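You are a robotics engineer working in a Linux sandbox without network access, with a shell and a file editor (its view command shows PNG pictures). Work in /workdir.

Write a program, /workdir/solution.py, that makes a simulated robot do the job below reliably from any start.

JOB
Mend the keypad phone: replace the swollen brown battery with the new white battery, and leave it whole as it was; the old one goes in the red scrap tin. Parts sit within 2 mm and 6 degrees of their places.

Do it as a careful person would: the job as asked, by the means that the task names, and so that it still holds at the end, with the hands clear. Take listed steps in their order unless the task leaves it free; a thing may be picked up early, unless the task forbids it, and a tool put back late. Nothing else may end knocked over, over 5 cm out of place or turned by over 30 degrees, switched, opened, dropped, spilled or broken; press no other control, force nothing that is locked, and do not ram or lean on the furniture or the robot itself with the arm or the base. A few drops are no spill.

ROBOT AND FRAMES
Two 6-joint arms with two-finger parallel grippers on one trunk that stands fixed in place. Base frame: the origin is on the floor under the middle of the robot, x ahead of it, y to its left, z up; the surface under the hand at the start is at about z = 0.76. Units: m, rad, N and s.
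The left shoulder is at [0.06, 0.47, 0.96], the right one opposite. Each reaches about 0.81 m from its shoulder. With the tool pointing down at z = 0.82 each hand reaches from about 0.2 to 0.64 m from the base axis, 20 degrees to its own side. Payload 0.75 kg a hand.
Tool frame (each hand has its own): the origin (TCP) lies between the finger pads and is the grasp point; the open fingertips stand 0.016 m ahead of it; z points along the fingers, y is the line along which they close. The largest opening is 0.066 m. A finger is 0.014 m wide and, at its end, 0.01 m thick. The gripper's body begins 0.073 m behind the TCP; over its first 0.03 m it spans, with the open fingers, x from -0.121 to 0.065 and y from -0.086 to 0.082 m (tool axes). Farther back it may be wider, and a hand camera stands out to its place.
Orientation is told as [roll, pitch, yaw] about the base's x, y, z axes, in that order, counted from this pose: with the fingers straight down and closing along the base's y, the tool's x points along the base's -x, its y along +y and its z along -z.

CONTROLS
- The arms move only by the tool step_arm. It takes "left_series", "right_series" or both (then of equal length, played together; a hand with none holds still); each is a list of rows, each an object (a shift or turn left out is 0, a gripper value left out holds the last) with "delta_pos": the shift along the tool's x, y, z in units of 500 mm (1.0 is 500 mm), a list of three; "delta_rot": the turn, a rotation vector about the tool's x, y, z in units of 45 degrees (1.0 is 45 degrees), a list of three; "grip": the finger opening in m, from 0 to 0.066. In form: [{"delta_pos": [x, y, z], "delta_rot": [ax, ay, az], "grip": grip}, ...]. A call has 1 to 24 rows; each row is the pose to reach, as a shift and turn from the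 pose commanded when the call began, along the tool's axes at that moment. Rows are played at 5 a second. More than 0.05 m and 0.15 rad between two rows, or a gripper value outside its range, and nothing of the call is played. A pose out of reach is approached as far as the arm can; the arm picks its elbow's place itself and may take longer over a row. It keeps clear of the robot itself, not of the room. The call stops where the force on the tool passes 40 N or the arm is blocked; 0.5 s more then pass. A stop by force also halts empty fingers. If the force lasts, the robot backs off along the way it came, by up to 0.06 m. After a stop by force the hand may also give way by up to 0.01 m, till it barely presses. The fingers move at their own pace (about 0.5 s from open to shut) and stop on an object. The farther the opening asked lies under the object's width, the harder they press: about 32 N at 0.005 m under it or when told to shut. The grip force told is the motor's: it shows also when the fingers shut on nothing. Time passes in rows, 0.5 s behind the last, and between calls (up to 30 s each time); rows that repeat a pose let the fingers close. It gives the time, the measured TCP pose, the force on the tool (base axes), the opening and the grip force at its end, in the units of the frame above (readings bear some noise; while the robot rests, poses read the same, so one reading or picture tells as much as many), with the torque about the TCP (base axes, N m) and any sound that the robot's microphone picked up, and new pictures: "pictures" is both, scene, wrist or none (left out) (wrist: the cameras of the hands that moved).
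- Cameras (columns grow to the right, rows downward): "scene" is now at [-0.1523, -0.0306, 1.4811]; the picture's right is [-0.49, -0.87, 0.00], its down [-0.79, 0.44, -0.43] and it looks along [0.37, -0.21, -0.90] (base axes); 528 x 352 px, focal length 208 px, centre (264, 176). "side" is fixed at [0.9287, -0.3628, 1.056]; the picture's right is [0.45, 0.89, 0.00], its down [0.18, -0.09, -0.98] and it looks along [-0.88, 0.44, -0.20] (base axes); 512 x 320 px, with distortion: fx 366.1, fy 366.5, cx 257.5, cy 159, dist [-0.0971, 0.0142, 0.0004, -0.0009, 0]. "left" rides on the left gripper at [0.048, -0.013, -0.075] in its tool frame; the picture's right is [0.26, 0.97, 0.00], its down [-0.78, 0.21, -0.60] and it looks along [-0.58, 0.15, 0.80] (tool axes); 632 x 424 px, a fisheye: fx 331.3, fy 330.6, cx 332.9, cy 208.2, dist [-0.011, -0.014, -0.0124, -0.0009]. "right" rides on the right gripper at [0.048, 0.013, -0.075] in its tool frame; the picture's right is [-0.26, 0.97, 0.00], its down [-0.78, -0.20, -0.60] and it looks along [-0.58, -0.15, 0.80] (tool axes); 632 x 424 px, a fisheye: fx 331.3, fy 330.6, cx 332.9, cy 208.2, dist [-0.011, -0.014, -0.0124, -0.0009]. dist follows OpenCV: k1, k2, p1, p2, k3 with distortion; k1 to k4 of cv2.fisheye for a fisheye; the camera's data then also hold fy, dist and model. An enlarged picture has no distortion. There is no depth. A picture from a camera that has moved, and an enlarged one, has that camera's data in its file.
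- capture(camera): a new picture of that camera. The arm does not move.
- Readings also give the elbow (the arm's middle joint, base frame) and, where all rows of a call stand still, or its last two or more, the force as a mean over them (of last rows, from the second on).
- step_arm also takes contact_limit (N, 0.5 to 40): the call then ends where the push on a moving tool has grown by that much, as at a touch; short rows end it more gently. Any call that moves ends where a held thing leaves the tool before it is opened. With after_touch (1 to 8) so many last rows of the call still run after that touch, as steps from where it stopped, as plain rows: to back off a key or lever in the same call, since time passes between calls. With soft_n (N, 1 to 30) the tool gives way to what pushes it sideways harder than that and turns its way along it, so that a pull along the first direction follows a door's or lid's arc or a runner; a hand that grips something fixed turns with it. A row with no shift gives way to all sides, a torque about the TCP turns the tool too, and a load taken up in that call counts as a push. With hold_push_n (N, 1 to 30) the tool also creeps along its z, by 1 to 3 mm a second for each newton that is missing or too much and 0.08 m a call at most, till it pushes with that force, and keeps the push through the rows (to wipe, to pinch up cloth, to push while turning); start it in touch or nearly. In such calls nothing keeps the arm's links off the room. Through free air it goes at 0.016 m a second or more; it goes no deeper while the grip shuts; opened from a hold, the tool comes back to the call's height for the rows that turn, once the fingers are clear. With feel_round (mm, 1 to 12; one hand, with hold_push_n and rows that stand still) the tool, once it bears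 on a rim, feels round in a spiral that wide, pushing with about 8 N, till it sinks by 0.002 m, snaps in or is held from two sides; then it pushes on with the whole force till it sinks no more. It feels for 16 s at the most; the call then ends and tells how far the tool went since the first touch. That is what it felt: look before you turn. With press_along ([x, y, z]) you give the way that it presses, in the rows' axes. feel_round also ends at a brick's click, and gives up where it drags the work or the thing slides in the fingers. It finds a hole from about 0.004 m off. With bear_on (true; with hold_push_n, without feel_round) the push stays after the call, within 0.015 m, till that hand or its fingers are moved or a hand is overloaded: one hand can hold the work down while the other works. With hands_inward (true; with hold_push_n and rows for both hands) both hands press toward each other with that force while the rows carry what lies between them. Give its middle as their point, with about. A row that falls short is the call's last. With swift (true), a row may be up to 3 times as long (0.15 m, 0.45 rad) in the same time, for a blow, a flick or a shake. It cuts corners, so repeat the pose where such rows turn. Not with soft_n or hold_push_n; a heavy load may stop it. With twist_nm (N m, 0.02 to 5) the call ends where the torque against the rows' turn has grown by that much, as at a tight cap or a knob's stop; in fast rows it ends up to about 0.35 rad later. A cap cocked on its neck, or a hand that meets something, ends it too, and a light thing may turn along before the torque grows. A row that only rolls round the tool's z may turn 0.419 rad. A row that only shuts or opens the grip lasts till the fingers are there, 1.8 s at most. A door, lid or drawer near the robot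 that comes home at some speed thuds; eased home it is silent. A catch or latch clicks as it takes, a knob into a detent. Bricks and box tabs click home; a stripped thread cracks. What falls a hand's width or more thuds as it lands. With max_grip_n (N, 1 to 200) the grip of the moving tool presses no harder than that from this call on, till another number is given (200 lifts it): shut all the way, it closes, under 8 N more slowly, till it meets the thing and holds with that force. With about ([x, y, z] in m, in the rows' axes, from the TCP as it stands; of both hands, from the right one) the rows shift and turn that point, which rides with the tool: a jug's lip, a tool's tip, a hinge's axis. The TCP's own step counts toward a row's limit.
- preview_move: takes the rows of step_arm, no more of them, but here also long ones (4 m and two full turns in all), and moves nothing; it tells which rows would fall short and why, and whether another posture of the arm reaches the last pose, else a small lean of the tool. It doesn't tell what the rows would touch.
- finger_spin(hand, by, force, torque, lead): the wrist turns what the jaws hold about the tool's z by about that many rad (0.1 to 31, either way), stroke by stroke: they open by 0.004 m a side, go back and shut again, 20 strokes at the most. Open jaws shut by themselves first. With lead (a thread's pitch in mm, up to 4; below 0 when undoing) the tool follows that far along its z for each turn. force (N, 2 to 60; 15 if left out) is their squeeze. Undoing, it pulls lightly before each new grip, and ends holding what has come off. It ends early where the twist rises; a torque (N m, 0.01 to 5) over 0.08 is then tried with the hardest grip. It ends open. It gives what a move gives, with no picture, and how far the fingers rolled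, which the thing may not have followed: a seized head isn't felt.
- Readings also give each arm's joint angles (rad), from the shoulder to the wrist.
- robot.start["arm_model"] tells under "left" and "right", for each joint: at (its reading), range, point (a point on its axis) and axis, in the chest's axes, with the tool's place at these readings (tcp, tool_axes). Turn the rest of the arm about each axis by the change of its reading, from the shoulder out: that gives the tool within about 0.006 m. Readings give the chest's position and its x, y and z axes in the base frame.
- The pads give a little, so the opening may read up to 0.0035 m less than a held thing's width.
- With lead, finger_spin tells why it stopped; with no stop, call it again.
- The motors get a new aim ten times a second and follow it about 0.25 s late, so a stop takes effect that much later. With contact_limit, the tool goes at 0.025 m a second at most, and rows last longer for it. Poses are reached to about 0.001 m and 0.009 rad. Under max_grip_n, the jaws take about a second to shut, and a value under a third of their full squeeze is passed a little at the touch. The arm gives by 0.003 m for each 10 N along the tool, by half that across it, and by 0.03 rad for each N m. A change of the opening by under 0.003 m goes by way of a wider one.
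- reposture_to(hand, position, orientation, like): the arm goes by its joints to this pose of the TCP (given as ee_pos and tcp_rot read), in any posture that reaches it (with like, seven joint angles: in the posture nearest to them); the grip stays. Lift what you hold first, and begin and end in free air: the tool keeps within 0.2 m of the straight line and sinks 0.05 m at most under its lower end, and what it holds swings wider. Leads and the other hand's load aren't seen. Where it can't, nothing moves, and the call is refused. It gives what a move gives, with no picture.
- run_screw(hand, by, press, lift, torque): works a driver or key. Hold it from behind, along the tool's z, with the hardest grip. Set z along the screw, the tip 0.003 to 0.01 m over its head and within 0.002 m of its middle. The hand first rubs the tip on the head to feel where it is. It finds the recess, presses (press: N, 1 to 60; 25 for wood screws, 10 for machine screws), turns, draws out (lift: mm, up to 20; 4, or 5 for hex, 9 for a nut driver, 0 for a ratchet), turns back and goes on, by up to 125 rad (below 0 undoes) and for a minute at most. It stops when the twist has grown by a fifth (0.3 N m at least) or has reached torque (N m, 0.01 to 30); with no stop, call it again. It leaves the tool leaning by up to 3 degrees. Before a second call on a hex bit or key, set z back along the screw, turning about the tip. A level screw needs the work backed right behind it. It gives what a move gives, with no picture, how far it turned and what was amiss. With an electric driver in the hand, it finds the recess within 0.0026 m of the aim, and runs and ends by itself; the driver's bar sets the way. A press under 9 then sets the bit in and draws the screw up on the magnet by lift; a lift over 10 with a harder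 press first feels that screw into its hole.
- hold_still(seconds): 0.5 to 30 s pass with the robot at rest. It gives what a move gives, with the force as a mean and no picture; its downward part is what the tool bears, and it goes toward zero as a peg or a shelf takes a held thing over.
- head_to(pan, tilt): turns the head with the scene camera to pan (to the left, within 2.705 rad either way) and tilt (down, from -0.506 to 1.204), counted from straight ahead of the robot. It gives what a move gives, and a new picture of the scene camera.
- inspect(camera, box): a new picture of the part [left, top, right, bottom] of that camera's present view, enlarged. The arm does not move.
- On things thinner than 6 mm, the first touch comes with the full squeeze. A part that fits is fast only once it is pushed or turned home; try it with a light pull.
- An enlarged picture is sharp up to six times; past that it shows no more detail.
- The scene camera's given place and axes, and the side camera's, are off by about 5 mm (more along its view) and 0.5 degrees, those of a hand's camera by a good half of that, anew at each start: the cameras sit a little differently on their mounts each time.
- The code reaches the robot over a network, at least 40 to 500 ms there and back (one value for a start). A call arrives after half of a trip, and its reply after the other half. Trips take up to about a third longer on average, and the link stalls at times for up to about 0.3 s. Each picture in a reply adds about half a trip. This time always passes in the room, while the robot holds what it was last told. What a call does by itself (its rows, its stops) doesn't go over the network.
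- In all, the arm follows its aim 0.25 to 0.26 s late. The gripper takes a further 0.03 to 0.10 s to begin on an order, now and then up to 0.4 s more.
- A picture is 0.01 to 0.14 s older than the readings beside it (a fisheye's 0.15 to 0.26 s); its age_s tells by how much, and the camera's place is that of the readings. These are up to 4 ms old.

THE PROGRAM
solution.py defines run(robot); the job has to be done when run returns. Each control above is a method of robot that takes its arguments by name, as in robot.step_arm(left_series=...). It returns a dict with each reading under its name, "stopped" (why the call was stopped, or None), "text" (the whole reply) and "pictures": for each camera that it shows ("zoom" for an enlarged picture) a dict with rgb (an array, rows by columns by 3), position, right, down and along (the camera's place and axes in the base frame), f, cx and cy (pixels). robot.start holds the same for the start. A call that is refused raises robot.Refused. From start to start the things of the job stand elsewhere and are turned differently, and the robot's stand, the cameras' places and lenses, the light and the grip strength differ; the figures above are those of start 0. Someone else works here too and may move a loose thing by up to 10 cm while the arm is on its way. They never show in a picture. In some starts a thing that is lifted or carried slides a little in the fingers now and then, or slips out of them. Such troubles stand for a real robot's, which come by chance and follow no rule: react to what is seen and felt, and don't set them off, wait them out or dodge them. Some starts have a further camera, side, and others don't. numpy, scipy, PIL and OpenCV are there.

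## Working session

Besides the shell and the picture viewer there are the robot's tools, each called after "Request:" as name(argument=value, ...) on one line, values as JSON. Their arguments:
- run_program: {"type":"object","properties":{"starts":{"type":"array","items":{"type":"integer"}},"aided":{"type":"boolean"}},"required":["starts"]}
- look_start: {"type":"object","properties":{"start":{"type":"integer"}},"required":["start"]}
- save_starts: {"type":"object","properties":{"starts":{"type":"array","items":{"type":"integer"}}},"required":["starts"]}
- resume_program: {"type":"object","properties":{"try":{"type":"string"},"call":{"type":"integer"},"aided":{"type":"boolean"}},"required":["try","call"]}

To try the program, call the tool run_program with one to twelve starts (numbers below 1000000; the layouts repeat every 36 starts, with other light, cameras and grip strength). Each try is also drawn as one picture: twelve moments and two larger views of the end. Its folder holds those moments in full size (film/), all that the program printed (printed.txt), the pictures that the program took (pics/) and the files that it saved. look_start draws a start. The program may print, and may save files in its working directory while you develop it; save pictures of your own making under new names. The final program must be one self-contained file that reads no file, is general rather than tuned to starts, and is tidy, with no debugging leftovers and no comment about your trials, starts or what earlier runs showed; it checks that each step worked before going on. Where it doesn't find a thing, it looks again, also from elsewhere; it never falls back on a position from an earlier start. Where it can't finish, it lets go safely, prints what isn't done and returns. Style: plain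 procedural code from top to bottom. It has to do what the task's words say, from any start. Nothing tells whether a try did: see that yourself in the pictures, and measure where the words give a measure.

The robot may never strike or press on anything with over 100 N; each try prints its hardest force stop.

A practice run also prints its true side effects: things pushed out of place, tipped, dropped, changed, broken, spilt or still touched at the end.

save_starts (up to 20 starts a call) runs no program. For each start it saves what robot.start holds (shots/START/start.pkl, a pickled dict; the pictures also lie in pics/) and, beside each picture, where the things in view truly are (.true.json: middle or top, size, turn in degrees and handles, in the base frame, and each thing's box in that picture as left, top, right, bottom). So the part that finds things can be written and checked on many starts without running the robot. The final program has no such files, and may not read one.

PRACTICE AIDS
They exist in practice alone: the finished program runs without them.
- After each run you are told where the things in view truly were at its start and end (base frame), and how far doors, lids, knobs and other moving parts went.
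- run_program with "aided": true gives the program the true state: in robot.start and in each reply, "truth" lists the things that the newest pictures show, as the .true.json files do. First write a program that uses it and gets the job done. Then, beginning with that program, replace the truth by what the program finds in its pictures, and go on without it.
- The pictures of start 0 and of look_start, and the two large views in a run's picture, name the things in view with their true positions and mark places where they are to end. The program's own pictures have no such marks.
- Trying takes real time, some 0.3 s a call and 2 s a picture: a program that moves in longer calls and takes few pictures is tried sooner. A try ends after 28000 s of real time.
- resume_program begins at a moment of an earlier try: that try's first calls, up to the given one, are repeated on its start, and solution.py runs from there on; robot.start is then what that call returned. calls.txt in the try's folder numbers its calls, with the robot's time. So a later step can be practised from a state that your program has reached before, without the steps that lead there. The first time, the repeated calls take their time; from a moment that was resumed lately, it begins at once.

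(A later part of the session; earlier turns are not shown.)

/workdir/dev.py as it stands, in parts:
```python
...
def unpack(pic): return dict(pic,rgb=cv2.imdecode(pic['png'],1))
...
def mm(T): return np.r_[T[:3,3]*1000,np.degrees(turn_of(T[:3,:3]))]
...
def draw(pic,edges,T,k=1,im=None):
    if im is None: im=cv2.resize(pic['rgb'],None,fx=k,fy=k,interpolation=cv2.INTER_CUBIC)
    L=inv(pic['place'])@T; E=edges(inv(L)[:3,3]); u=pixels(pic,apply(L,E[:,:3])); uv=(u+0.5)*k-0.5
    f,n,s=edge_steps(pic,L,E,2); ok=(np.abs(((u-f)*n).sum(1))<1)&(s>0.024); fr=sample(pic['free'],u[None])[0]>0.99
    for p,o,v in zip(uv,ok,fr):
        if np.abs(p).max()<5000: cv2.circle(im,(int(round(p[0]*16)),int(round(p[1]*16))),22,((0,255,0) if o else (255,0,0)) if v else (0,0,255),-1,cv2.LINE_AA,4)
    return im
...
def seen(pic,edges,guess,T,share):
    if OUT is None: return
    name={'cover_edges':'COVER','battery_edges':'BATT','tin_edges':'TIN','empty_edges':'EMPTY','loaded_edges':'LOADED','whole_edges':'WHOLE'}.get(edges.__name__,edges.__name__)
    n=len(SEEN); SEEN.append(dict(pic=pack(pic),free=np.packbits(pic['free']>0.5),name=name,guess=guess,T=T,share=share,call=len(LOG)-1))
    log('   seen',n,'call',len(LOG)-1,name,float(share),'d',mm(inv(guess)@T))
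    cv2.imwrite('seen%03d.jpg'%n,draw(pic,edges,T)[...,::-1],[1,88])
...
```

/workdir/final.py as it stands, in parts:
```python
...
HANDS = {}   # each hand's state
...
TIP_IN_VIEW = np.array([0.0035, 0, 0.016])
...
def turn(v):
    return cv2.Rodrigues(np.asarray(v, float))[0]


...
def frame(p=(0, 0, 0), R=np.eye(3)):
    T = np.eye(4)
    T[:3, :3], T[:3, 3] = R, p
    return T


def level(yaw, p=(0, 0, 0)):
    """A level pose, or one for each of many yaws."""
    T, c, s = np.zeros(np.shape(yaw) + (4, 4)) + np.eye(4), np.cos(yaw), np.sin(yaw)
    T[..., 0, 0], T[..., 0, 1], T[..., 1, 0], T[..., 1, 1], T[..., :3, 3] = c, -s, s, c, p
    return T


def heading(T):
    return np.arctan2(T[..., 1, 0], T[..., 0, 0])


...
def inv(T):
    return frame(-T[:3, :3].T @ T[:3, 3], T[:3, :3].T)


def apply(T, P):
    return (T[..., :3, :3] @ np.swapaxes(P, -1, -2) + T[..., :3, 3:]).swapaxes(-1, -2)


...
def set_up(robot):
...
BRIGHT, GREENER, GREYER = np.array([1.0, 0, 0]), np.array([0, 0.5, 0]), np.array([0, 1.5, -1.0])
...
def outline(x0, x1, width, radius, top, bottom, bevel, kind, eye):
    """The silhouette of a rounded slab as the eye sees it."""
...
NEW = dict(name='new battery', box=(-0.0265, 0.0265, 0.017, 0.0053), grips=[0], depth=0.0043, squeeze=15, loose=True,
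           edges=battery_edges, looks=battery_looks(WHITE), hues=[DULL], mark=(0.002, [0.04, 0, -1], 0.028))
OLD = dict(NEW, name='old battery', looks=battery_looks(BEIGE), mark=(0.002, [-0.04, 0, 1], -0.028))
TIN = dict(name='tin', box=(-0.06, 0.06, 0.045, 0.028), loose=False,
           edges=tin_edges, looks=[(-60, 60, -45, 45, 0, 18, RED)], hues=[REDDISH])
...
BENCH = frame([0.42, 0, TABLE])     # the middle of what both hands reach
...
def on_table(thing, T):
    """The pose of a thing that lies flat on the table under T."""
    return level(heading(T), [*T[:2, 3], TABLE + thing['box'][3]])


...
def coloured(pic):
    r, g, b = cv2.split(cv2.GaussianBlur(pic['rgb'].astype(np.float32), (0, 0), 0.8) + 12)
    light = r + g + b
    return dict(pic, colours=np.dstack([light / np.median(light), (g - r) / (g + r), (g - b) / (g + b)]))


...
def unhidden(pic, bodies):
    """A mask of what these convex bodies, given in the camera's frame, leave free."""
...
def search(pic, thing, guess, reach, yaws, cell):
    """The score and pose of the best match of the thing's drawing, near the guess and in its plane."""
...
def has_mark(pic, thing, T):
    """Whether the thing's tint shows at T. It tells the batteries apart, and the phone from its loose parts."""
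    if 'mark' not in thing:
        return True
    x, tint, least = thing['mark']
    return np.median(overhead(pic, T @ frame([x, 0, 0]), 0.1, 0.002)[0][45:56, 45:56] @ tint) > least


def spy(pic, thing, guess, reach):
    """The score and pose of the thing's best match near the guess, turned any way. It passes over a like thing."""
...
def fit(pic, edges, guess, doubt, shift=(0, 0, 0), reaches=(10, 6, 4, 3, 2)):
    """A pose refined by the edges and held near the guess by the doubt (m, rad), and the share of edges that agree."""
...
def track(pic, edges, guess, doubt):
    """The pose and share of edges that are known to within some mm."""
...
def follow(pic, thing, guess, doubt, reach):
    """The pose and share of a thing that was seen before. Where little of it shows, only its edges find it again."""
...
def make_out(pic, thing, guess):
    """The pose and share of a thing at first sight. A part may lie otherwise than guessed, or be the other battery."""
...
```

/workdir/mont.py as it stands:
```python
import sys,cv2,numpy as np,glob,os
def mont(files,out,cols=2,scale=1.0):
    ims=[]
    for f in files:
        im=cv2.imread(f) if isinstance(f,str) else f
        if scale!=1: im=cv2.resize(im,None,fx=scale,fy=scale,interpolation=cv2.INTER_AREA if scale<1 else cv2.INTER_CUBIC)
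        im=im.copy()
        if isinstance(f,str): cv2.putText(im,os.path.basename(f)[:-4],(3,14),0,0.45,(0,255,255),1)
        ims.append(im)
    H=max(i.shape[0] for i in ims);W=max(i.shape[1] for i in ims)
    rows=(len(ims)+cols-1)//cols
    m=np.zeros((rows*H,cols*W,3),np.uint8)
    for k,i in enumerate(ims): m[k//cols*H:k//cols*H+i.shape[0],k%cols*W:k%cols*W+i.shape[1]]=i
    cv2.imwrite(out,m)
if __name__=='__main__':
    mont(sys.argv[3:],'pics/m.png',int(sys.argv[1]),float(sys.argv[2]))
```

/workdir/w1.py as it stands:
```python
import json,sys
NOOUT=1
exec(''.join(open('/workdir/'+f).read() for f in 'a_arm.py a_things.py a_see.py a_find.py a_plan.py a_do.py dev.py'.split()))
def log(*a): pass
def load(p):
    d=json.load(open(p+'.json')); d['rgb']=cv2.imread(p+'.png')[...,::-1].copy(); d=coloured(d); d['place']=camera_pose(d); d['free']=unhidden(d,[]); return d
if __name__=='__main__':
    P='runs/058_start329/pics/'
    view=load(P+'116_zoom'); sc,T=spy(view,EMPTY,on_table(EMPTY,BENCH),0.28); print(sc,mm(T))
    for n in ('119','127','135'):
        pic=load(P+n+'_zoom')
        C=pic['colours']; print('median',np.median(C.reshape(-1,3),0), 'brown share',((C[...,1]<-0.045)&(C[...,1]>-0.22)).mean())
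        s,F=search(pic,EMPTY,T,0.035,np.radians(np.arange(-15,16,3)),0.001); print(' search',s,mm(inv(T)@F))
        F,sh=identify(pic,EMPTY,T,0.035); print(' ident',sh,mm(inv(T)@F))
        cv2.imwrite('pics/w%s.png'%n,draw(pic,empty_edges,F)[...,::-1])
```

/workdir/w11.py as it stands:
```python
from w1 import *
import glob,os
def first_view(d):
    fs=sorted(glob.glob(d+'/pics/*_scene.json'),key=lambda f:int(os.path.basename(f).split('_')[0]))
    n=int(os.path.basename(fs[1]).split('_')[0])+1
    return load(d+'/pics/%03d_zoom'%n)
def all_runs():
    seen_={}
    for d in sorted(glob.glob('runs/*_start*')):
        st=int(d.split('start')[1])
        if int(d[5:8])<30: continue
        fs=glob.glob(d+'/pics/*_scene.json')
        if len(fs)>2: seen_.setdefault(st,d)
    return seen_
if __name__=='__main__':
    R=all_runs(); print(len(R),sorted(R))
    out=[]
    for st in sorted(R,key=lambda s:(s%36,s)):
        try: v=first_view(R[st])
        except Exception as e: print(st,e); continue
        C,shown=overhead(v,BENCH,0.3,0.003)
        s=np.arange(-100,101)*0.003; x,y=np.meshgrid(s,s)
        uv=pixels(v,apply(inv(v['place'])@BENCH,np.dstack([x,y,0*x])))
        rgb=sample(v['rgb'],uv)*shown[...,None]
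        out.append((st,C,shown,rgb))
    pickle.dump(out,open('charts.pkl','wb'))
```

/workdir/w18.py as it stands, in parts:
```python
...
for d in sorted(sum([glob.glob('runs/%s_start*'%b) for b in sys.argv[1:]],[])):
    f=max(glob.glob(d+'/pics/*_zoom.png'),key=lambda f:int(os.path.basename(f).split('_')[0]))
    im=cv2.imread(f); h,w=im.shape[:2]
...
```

```bash
cd /workdir; export OMP_NUM_THREADS=1; cp final.py solution.py; ls runs/079_start555/pics/*_zoom.png | sed 's#.*/##;s/_zoom.png//' | tr '\n' ' '; P=runs/079_start555/pics; python3 - <<'EOF'
import glob,json,os
for f in sorted(glob.glob('/workdir/runs/079_start555/pics/*_zoom.json')):
    d=json.load(open(f)); n=int(os.path.basename(f)[:3])
    if 60<n<260 and d['position'][2]<1.2: print(n,[round(v,3) for v in d['position']],end='; ')
EOF
```

```text
003 007 009 012 014 017 023 026 028 030 033 035 047 059 061 064 066 069 071 074 077 080 091 094 100 103 108 111 117 120 125 128 134 137 139 141 143 146 148 157 159 161 164 166 168 170 178 180 182 188 190 192 195 197 203 205 208 211 213 220 222 225 228 235 237 239 242 244 253 255 257 259 261 263 266 269 271 273 275 277 283 285 287 292 296 298 300 302 305 307 309 312 314 316 318 320 322 330 332 334 337 339 344 349 64 [0.296, 0.03, 0.887]; 66 [0.285, 0.031, 0.865]; 69 [0.286, 0.03, 0.858]; 71 [0.286, 0.032, 0.843]; 74 [0.288, 0.029, 0.843]; 77 [0.288, 0.03, 0.857]; 80 [0.453, -0.156, 0.88]; 94 [0.308, 0.034, 0.873]; 103 [0.262, 0.117, 0.862]; 111 [0.306, 0.032, 0.867]; 120 [0.261, 0.118, 0.861]; 128 [0.306, 0.033, 0.866]; 137 [0.373, 0.19, 0.862]; 139 [0.362, 0.188, 0.839]; 141 [0.366, 0.186, 0.825]; 143 [0.363, 0.188, 0.81]; 146 [0.365, 0.188, 0.83]; 148 [0.406, -0.011, 0.852]; 161 [0.373, 0.023, 0.919]; 164 [0.504, 0.012, 0.91]; 166 [0.493, 0.003, 0.893]; 168 [0.491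, 0.001, 0.878]; 170 [0.49, 0.003, 0.86]; 180 [0.288, 0.028, 0.886]; 182 [0.467, -0.064, 0.874]; 192 [0.543, -0.004, 0.917]; 195 [0.534, -0.019, 0.891]; 197 [0.535, -0.018, 0.879]; 208 [0.583, 0.054, 0.91]; 211 [0.573, 0.044, 0.885]; 213 [0.574, 0.042, 0.871]; 225 [0.581, 0.05, 0.913]; 228 [0.576, 0.042, 0.893]; 239 [0.537, -0.007, 0.914]; 242 [0.53, -0.017, 0.888]; 244 [0.53, -0.017, 0.879]; 255 [0.37, 0.024, 0.92]; 257 [0.536, 0.026, 0.909]; 259 [0.525, 0.019, 0.89]; 
```

```bash
cd /workdir; export OMP_NUM_THREADS=1; P=runs/079_start555/pics; python3 mont.py 4 0.55 $(for n in 080 094 103 111 120 128 137 148 182 192 195 197 208 211 213 228; do echo $P/${n}_zoom.png; done)
```

```text
(no output)
```

View /workdir/pics/m.png

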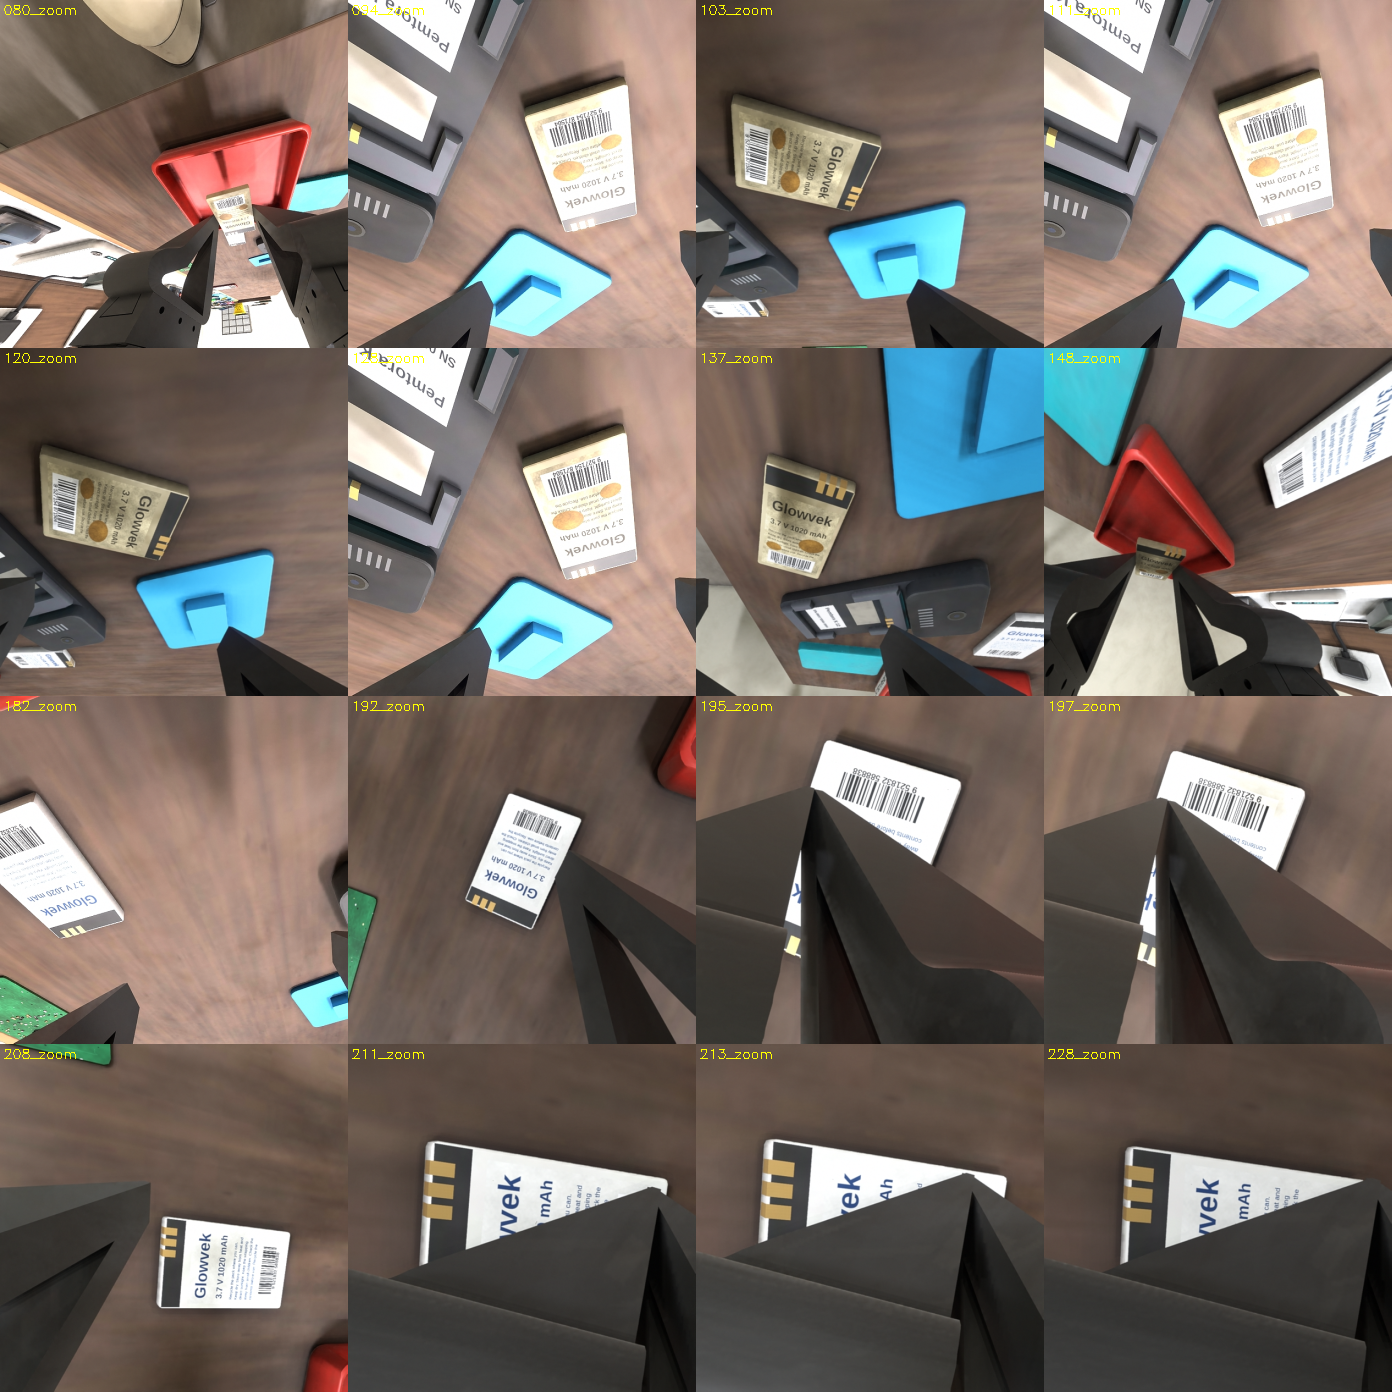

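```bash
cd /workdir; export OMP_NUM_THREADS=1; grep -h "seen.* TIN " runs/0[6-8]*/out.txt | tr -d '[]' | awk '{d=sqrt($8*$8+$9*$9); printf "%.2f %.0f %.0f\n",$6,d,$10}' | sort -n | awk '{printf "%s/%s/%s  ",$1,$2,$3}'; echo; cat > w28.py <<'EOF'
from w11 import *
import w1
S=pickle.load(open('runs/080_start555/log.pkl','rb'))[0][2]
class R: start=S
set_up(R)
P='runs/079_start555/pics/'
def hp(n,name,opening):
    pic=load(P+'%03d_zoom'%n); hand=HANDS[name]; y=opening/2
    finger = np.array([[side * x, y + out, z] for side in (-1, 1) for x, z, outs in ((0.0062, 0.001, (-0.001, 0.003)), (0.02, -0.045, (-0.001, 0.025))) for out in outs])
    pic['free']=unhidden(pic,[apply(inv(hand['eye']), TIP_IN_VIEW + finger * [1, side, 1]) for side in (-1, 1)])
    return pic,pic['place']@inv(hand['eye'])
if __name__=='__main__':
  ims=[]
  view=load(P+'091_zoom'); G=spy(view,OLD,on_table(OLD,BENCH),0.28)[1]; print(mm(G)); tin=spy(view,TIN,on_table(TIN,BENCH),0.28)[1]; print(mm(tin))
  for n in (94,103,111,120,128,137):
    pic,tool=hp(n,'right' if n!=137 else 'left',0.066); T,s=make_out(pic,OLD,G); F,s2=track(pic,battery_edges,T@level(np.pi),(0.0015,0.008))
    print(n,mm(T)[[0,1,2]],round(np.degrees(heading(T))),round(s,2),'flipped',round(s2,2),has_mark(pic,OLD,T)); ims.append(draw(pic,battery_edges,T))
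  for n,name in ((80,'right'),(148,'left')):
    pic,tool=hp(n,name,0.034); T,s=make_out(pic,TIN,tin); print(n,'tin',mm(T),s,mm(tool)); ims.append(draw(pic,tin_edges,T))
  G=spy(load(P+'188_zoom'),NEW,on_table(NEW,BENCH),0.28)[1]; print(mm(G))
  for ns,name in (((192,195,197),'right'),((208,211,213),'left'),((225,228),'left'),((239,242,244),'right')):
    T,s=make_out(hp(ns[0],name,0.066)[0],NEW,G); print(ns[0],mm(T),s)
    for n in ns[1:]:
        pic=hp(n,name,0)[0]; T,s=follow(pic,NEW,T,(0.0015,0.008),0.025); print('  ',n,mm(T),s)
    ims.append(draw(pic,battery_edges,T))
  ims=[cv2.resize(i,(350,350),interpolation=cv2.INTER_AREA) for i in ims]
  cv2.imwrite('pics/m.png',np.vstack([np.hstack(ims[k:k+4]) for k in range(0,12,4)])[...,::-1])
EOF
python3 w28.py
```

```text
0.50/1/-1  0.53/14/-1  0.54/14/-3  0.59/0/-1  0.73/5/-6  0.76/1/-1  0.76/4/2  0.79/9/-6  0.83/2/1  0.83/8/-6  0.85/1/-0  0.86/2/-1  0.86/4/-3  0.86/4/-7  0.88/0/-1  0.88/2/0  0.88/4/4  0.89/3/1  0.91/1/-0  0.92/1/-1  0.92/1/-1  0.93/1/-0  0.93/1/-1  0.93/4/-1  0.93/5/-2  0.93/6/-1  0.94/2/1  0.94/3/-0  0.94/4/-0  0.94/4/-1  0.95/13/-5  0.95/16/-5  0.95/2/0  0.96/1/1  0.96/17/-4  0.96/4/-4  0.97/3/0  0.97/4/-0  0.97/6/-1  0.98/0/0  0.98/1/-0  0.98/4/0  0.98/4/2  0.99/1/-0  0.99/11/-6  1.00/0/-0  1.00/0/-0  1.00/1/-0  1.00/1/0  1.00/1/1  1.00/2/-0  1.00/3/-0  1.00/3/1  1.00/6/-0  1.00/6/-1  
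[349.99 105.51 765.3    0.     0.    72.  ]
[471.95 -85.   788.     0.     0.     0.  ]
94 [313.56  96.74 765.3 ] -78 0 flipped 0.06 True
103 [339.24  96.09 767.89] 66 0.94 flipped 0.63 True
111 [319.18  93.09 785.65] 159 0.67 flipped 0.43 True
120 [339.83  97.2  766.01] 66 0.94 flipped 0.64 True
128 [337.94 105.78 769.39] -116 0.0 flipped 0.43 False
137 [340.51 108.11 764.12] 66 0.99 flipped 0.75 True
80 tin [465.07 -83.71 783.65  -3.25   3.85  -2.9 ] 0.6827586206896552 [ 466.52  -88.95  823.37 -117.93  118.1    17.22]
148 tin [ 458.74 -112.22  778.09    7.79   -2.36   -5.  ] 0.7160493827160493 [450.11 -81.37 818.28  83.05 123.79 -26.25]
[568.     7.05 765.3    0.     0.    90.  ]
192 [561.09  -2.44 768.15   1.33  -3.1   87.36] 0.9907407407407407
   195 [563.48  -3.69 769.16   1.26  -3.1   87.24] 0.4
   197 [563.12  -3.3  768.95   1.26  -3.1   87.19] 0.4
208 [563.29   2.03 765.44   0.55  -3.08  87.46] 1.0
   211 [562.     1.89 766.32   0.43  -2.84  87.44] 0.9390243902439024
   213 [561.76   1.24 766.49   0.42  -2.72  87.37] 0.8666666666666667
225 [563.88   2.95 768.43   0.72  -3.39  87.39] 1.0
   228 [563.85   2.93 767.39   0.44  -3.04  87.43] 0.7625
239 [562.5   -2.96 768.42   0.4   -3.4   87.18] 1.0
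   242 [560.61  -4.85 768.7    0.42  -3.37  87.19] 0.43333333333333335
   244 [559.74  -5.07 768.1    0.46  -3.36  87.27] 0.45
```

View /workdir/pics/m.png

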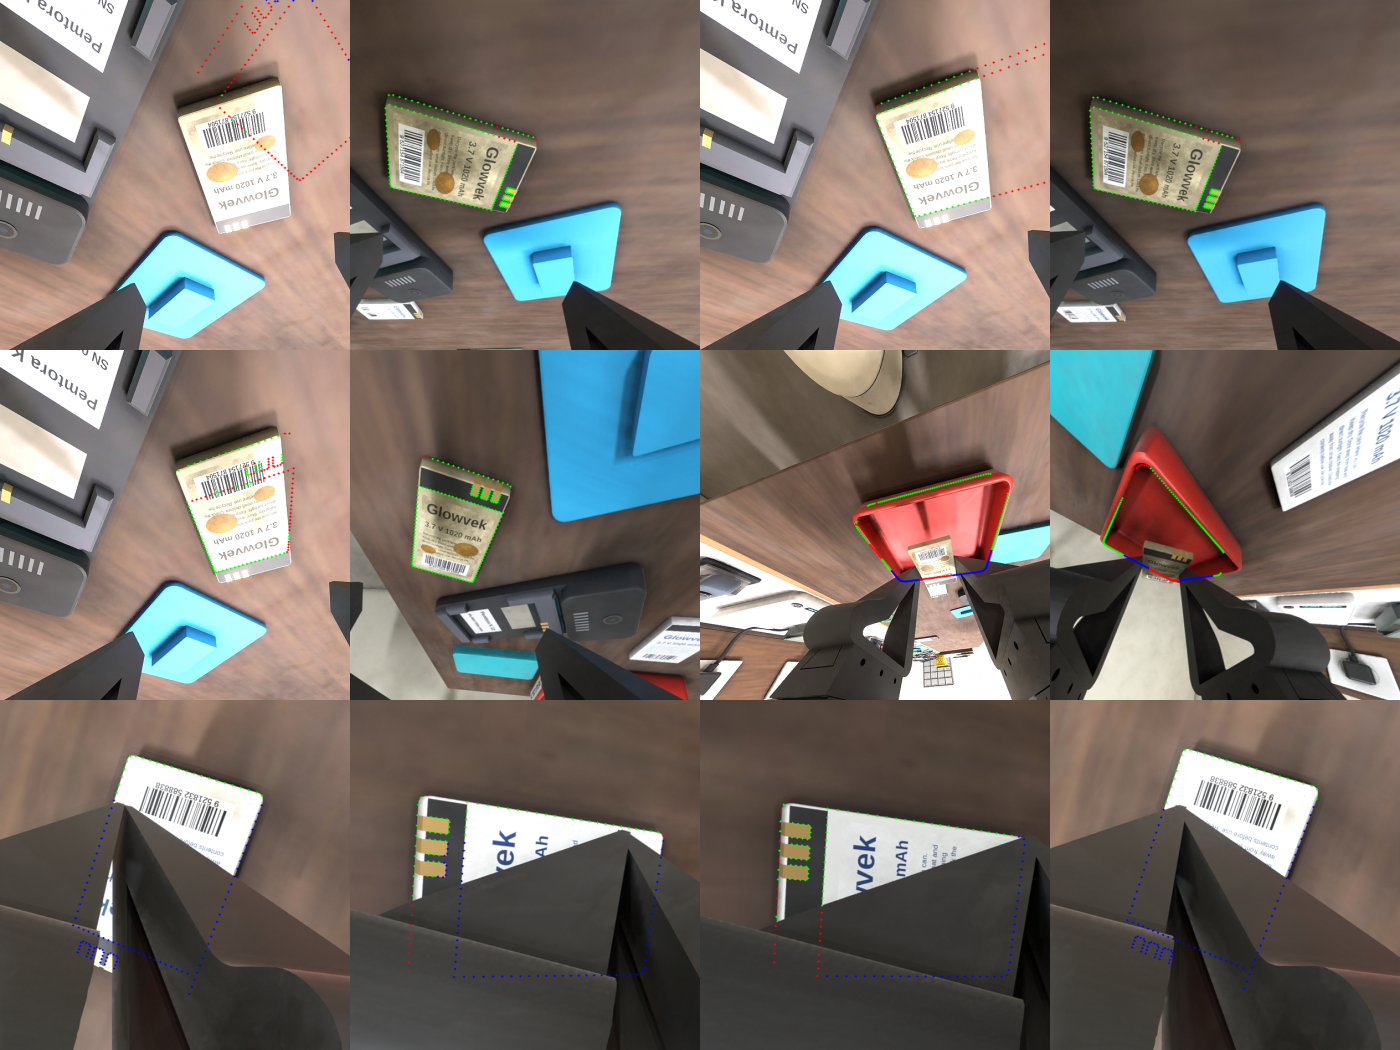

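```bash
cd /workdir; export OMP_NUM_THREADS=1; cat > w29.py <<'EOF'
from w28 import *
import w1,time
def identify2(pic, thing, guess, reach, halves=(0,)):
    best, rng = (guess, 0), np.random.default_rng(0)
    matches = [search(pic, thing, guess, reach, half + np.radians(np.arange(-15, 16, 3)), 0.001) for half in halves]
    starts = [T for score, T in sorted(matches, key=lambda match: -match[0]) if score > 0.25]
    if starts: starts.append(guess)
    for k in range(16 * len(starts)):
        start, scatter = best[0] if k % 4 == 3 else starts[k % 4 % len(starts)], float(k > 1)
        start = start @ frame(rng.normal(0, 0.002 * scatter, 3), turn(rng.normal(0, 0.12 * scatter, 3) * [1, 1, 0.1]))
        found = fit(pic, thing['edges'], start, (0.01, 0.1), reaches=(30, 20, 12, 8, 5, 3, 2)[k // 4 % 3:])
        if found[1] > best[1] + 0.03:
            best = found
        if best[1] >= 0.93:
            break
    return best
def tin_with(k): return dict(TIN,edges=lambda eye: outline(-60, 60, 90, 8, 0, -28, 1, -k*GREENER, eye))
def cases():
    tin=spy(load(P+'091_zoom'),TIN,on_table(TIN,BENCH),0.28)[1]
    yield '555-80',hp(80,'right',0.034)[0],frame([-0.008,-0.006,0])@tin,0.6
    yield '555-148',hp(148,'left',0.034)[0],frame([-0.009,0.002,0])@tin,0.72
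    for f in sorted(glob.glob('runs/0[6-8]*/seen.pkl')):
        if not any(' TIN ' in l and l.split()[0]=='seen' and float(l.split()[5])<0.9 for l in open(f[:-8]+'out.txt')): continue
        for i,s in enumerate(pickle.load(open(f,'rb'))):
            if s['name']=='TIN' and s['share']<0.9:
                pic=coloured(unpack(s['pic'])); h,w=pic['rgb'].shape[:2]; pic['free']=np.unpackbits(s['free'])[:h*w].reshape(h,w).astype(np.float32)
                yield f[5:-9]+'-%d'%i,pic,s['guess'],s['share']
if __name__=='__main__':
  ims=[]
  for name,pic,guess,share in cases():
    row=[]
    for f,th in ((identify,TIN),(identify2,TIN),(identify2,tin_with(0.5))):
        T,s=f(pic,th,guess,0.035); row.append('%.2f %s'%(s,mm(inv(guess)@T).round().astype(int)))
    print(name,*row,sep=' | ',flush=True); ims.append(cv2.resize(draw(pic,th['edges'],T),(280,280),interpolation=cv2.INTER_AREA))
  while len(ims)%5: ims.append(ims[0]*0)
  cv2.imwrite('pics/m.png',np.vstack([np.hstack(ims[k:k+5]) for k in range(0,len(ims),5)])[...,::-1])
EOF
time python3 w29.py
```

```text
555-80 | 0.70 [ 0  7 -4 -3  3 -3] | 0.78 [-3  3 -3  1 -4 -5] | 0.41 [-4 13 -5  0 -5 -5]
555-148 | 0.84 [-6 -9 -4  3 -2 -5] | 0.83 [-6 -9 -4  3 -2 -5] | 0.80 [-6 -9 -4  3 -2 -5]
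069_start348-27 | 0.86 [-4  2 -3 -3 -7 -4] | 0.86 [-4  2 -3 -3 -7 -4] | 0.34 [-4  2 -3 -3 -7 -4]
069_start348-29 | 0.54 [ 5 13 -3 -3  7  3] | 0.85 [ 4 -2  1  3  7  2] | 0.49 [ 4 -2  1  3  7  2]
069_start348-30 | 0.54 [ 5 13 -3 -3  7  3] | 0.85 [ 4 -2  1  3  7  2] | 0.49 [ 4 -2  1  3  7  2]
069_start351-27 | 0.86 [-4 -2 -7 -2 -8 -6] | 0.86 [-4 -2 -7 -2 -8 -6] | 0.43 [ 5 -3 -5 -1  4 -3]
069_start351-29 | 0.53 [ 3 13 -1 -5  7  2] | 0.91 [ 4 -3  2  3  7  1] | 0.58 [ 4 -3  2  3  7  1]
069_start351-30 | 0.53 [ 3 13 -1 -5  7  2] | 0.91 [ 4 -3  2  3  7  1] | 0.58 [ 4 -3  2  3  7  1]
069_start354-25 | 0.61 [ 0 14 -4 -8 -1  0] | 0.86 [-1  2 -1 -2 -2  0] | 0.50 [-1  2  0 -1 -1  0]
069_start358-23 | 0.88 [ 2  1  0  0 -2  0] | 0.88 [ 2  1  0  0 -2  0] | 0.88 [ 2  1  0  0 -2  0]
069_start358-25 | 0.88 [ 0  0 -1  0  2  0] | 0.88 [ 0  0 -1  0  2  0] | 0.82 [ 0  0 -1  0  2  0]
072_start337-26 | 0.88 [ 4 -1  4  0  0  0] | 0.93 [ 4  0  4  0 -1  0] | 0.96 [ 4 -1  4  0  0  0]
072_start337-27 | 0.88 [ 4 -1  4  0  0  0] | 0.93 [ 4  0  4  0 -1  0] | 0.96 [ 4 -1  4  0  0  0]
072_start350-28 | 0.91 [ 1 -1 -1  2  0  0] | 0.92 [ 1 -1 -1  2  0  0] | 0.49 [ 1 -1 -1  2  0  0]
072_start357-26 | 0.88 [ 0  0 -1  1 -1  0] | 0.88 [ 0  0 -1  1 -1  0] | 0.88 [ 0  0 -1  1 -1  0]
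072_start363-38 | 0.93 [ 2  1  1 -2  1  0] | 0.93 [ 2  1  1 -2  1  0] | 0.89 [ 2  1  0 -3  1  0]
072_start374-30 | 0.91 [-3  0  1  0 -1  0] | 0.91 [-3  0  1  0 -1  0] | 0.91 [-3  0  1  0 -1  0]
077_start435-33 | 0.83 [-7 -4 -6  0 -5  0] | 0.83 [-7 -4 -6  0 -5  0] | 0.46 [-7 -4 -6  0 -5  0]
078_start435-31 | 0.79 [-8 -4 -6  0 -5  0] | 0.79 [-8 -4 -6  0 -5  0] | 0.53 [-5 -3 -3 -3  2 -1]
080_start555-20 | 0.73 [ 0  5 -6  0 -3 -5] | 0.86 [-1 -1 -6  0 -3 -5] | 0.55 [ 0  5 -6  0 -3 -5]
real	1m32.539s
user	1m29.257s
sys	0m2.063s
```

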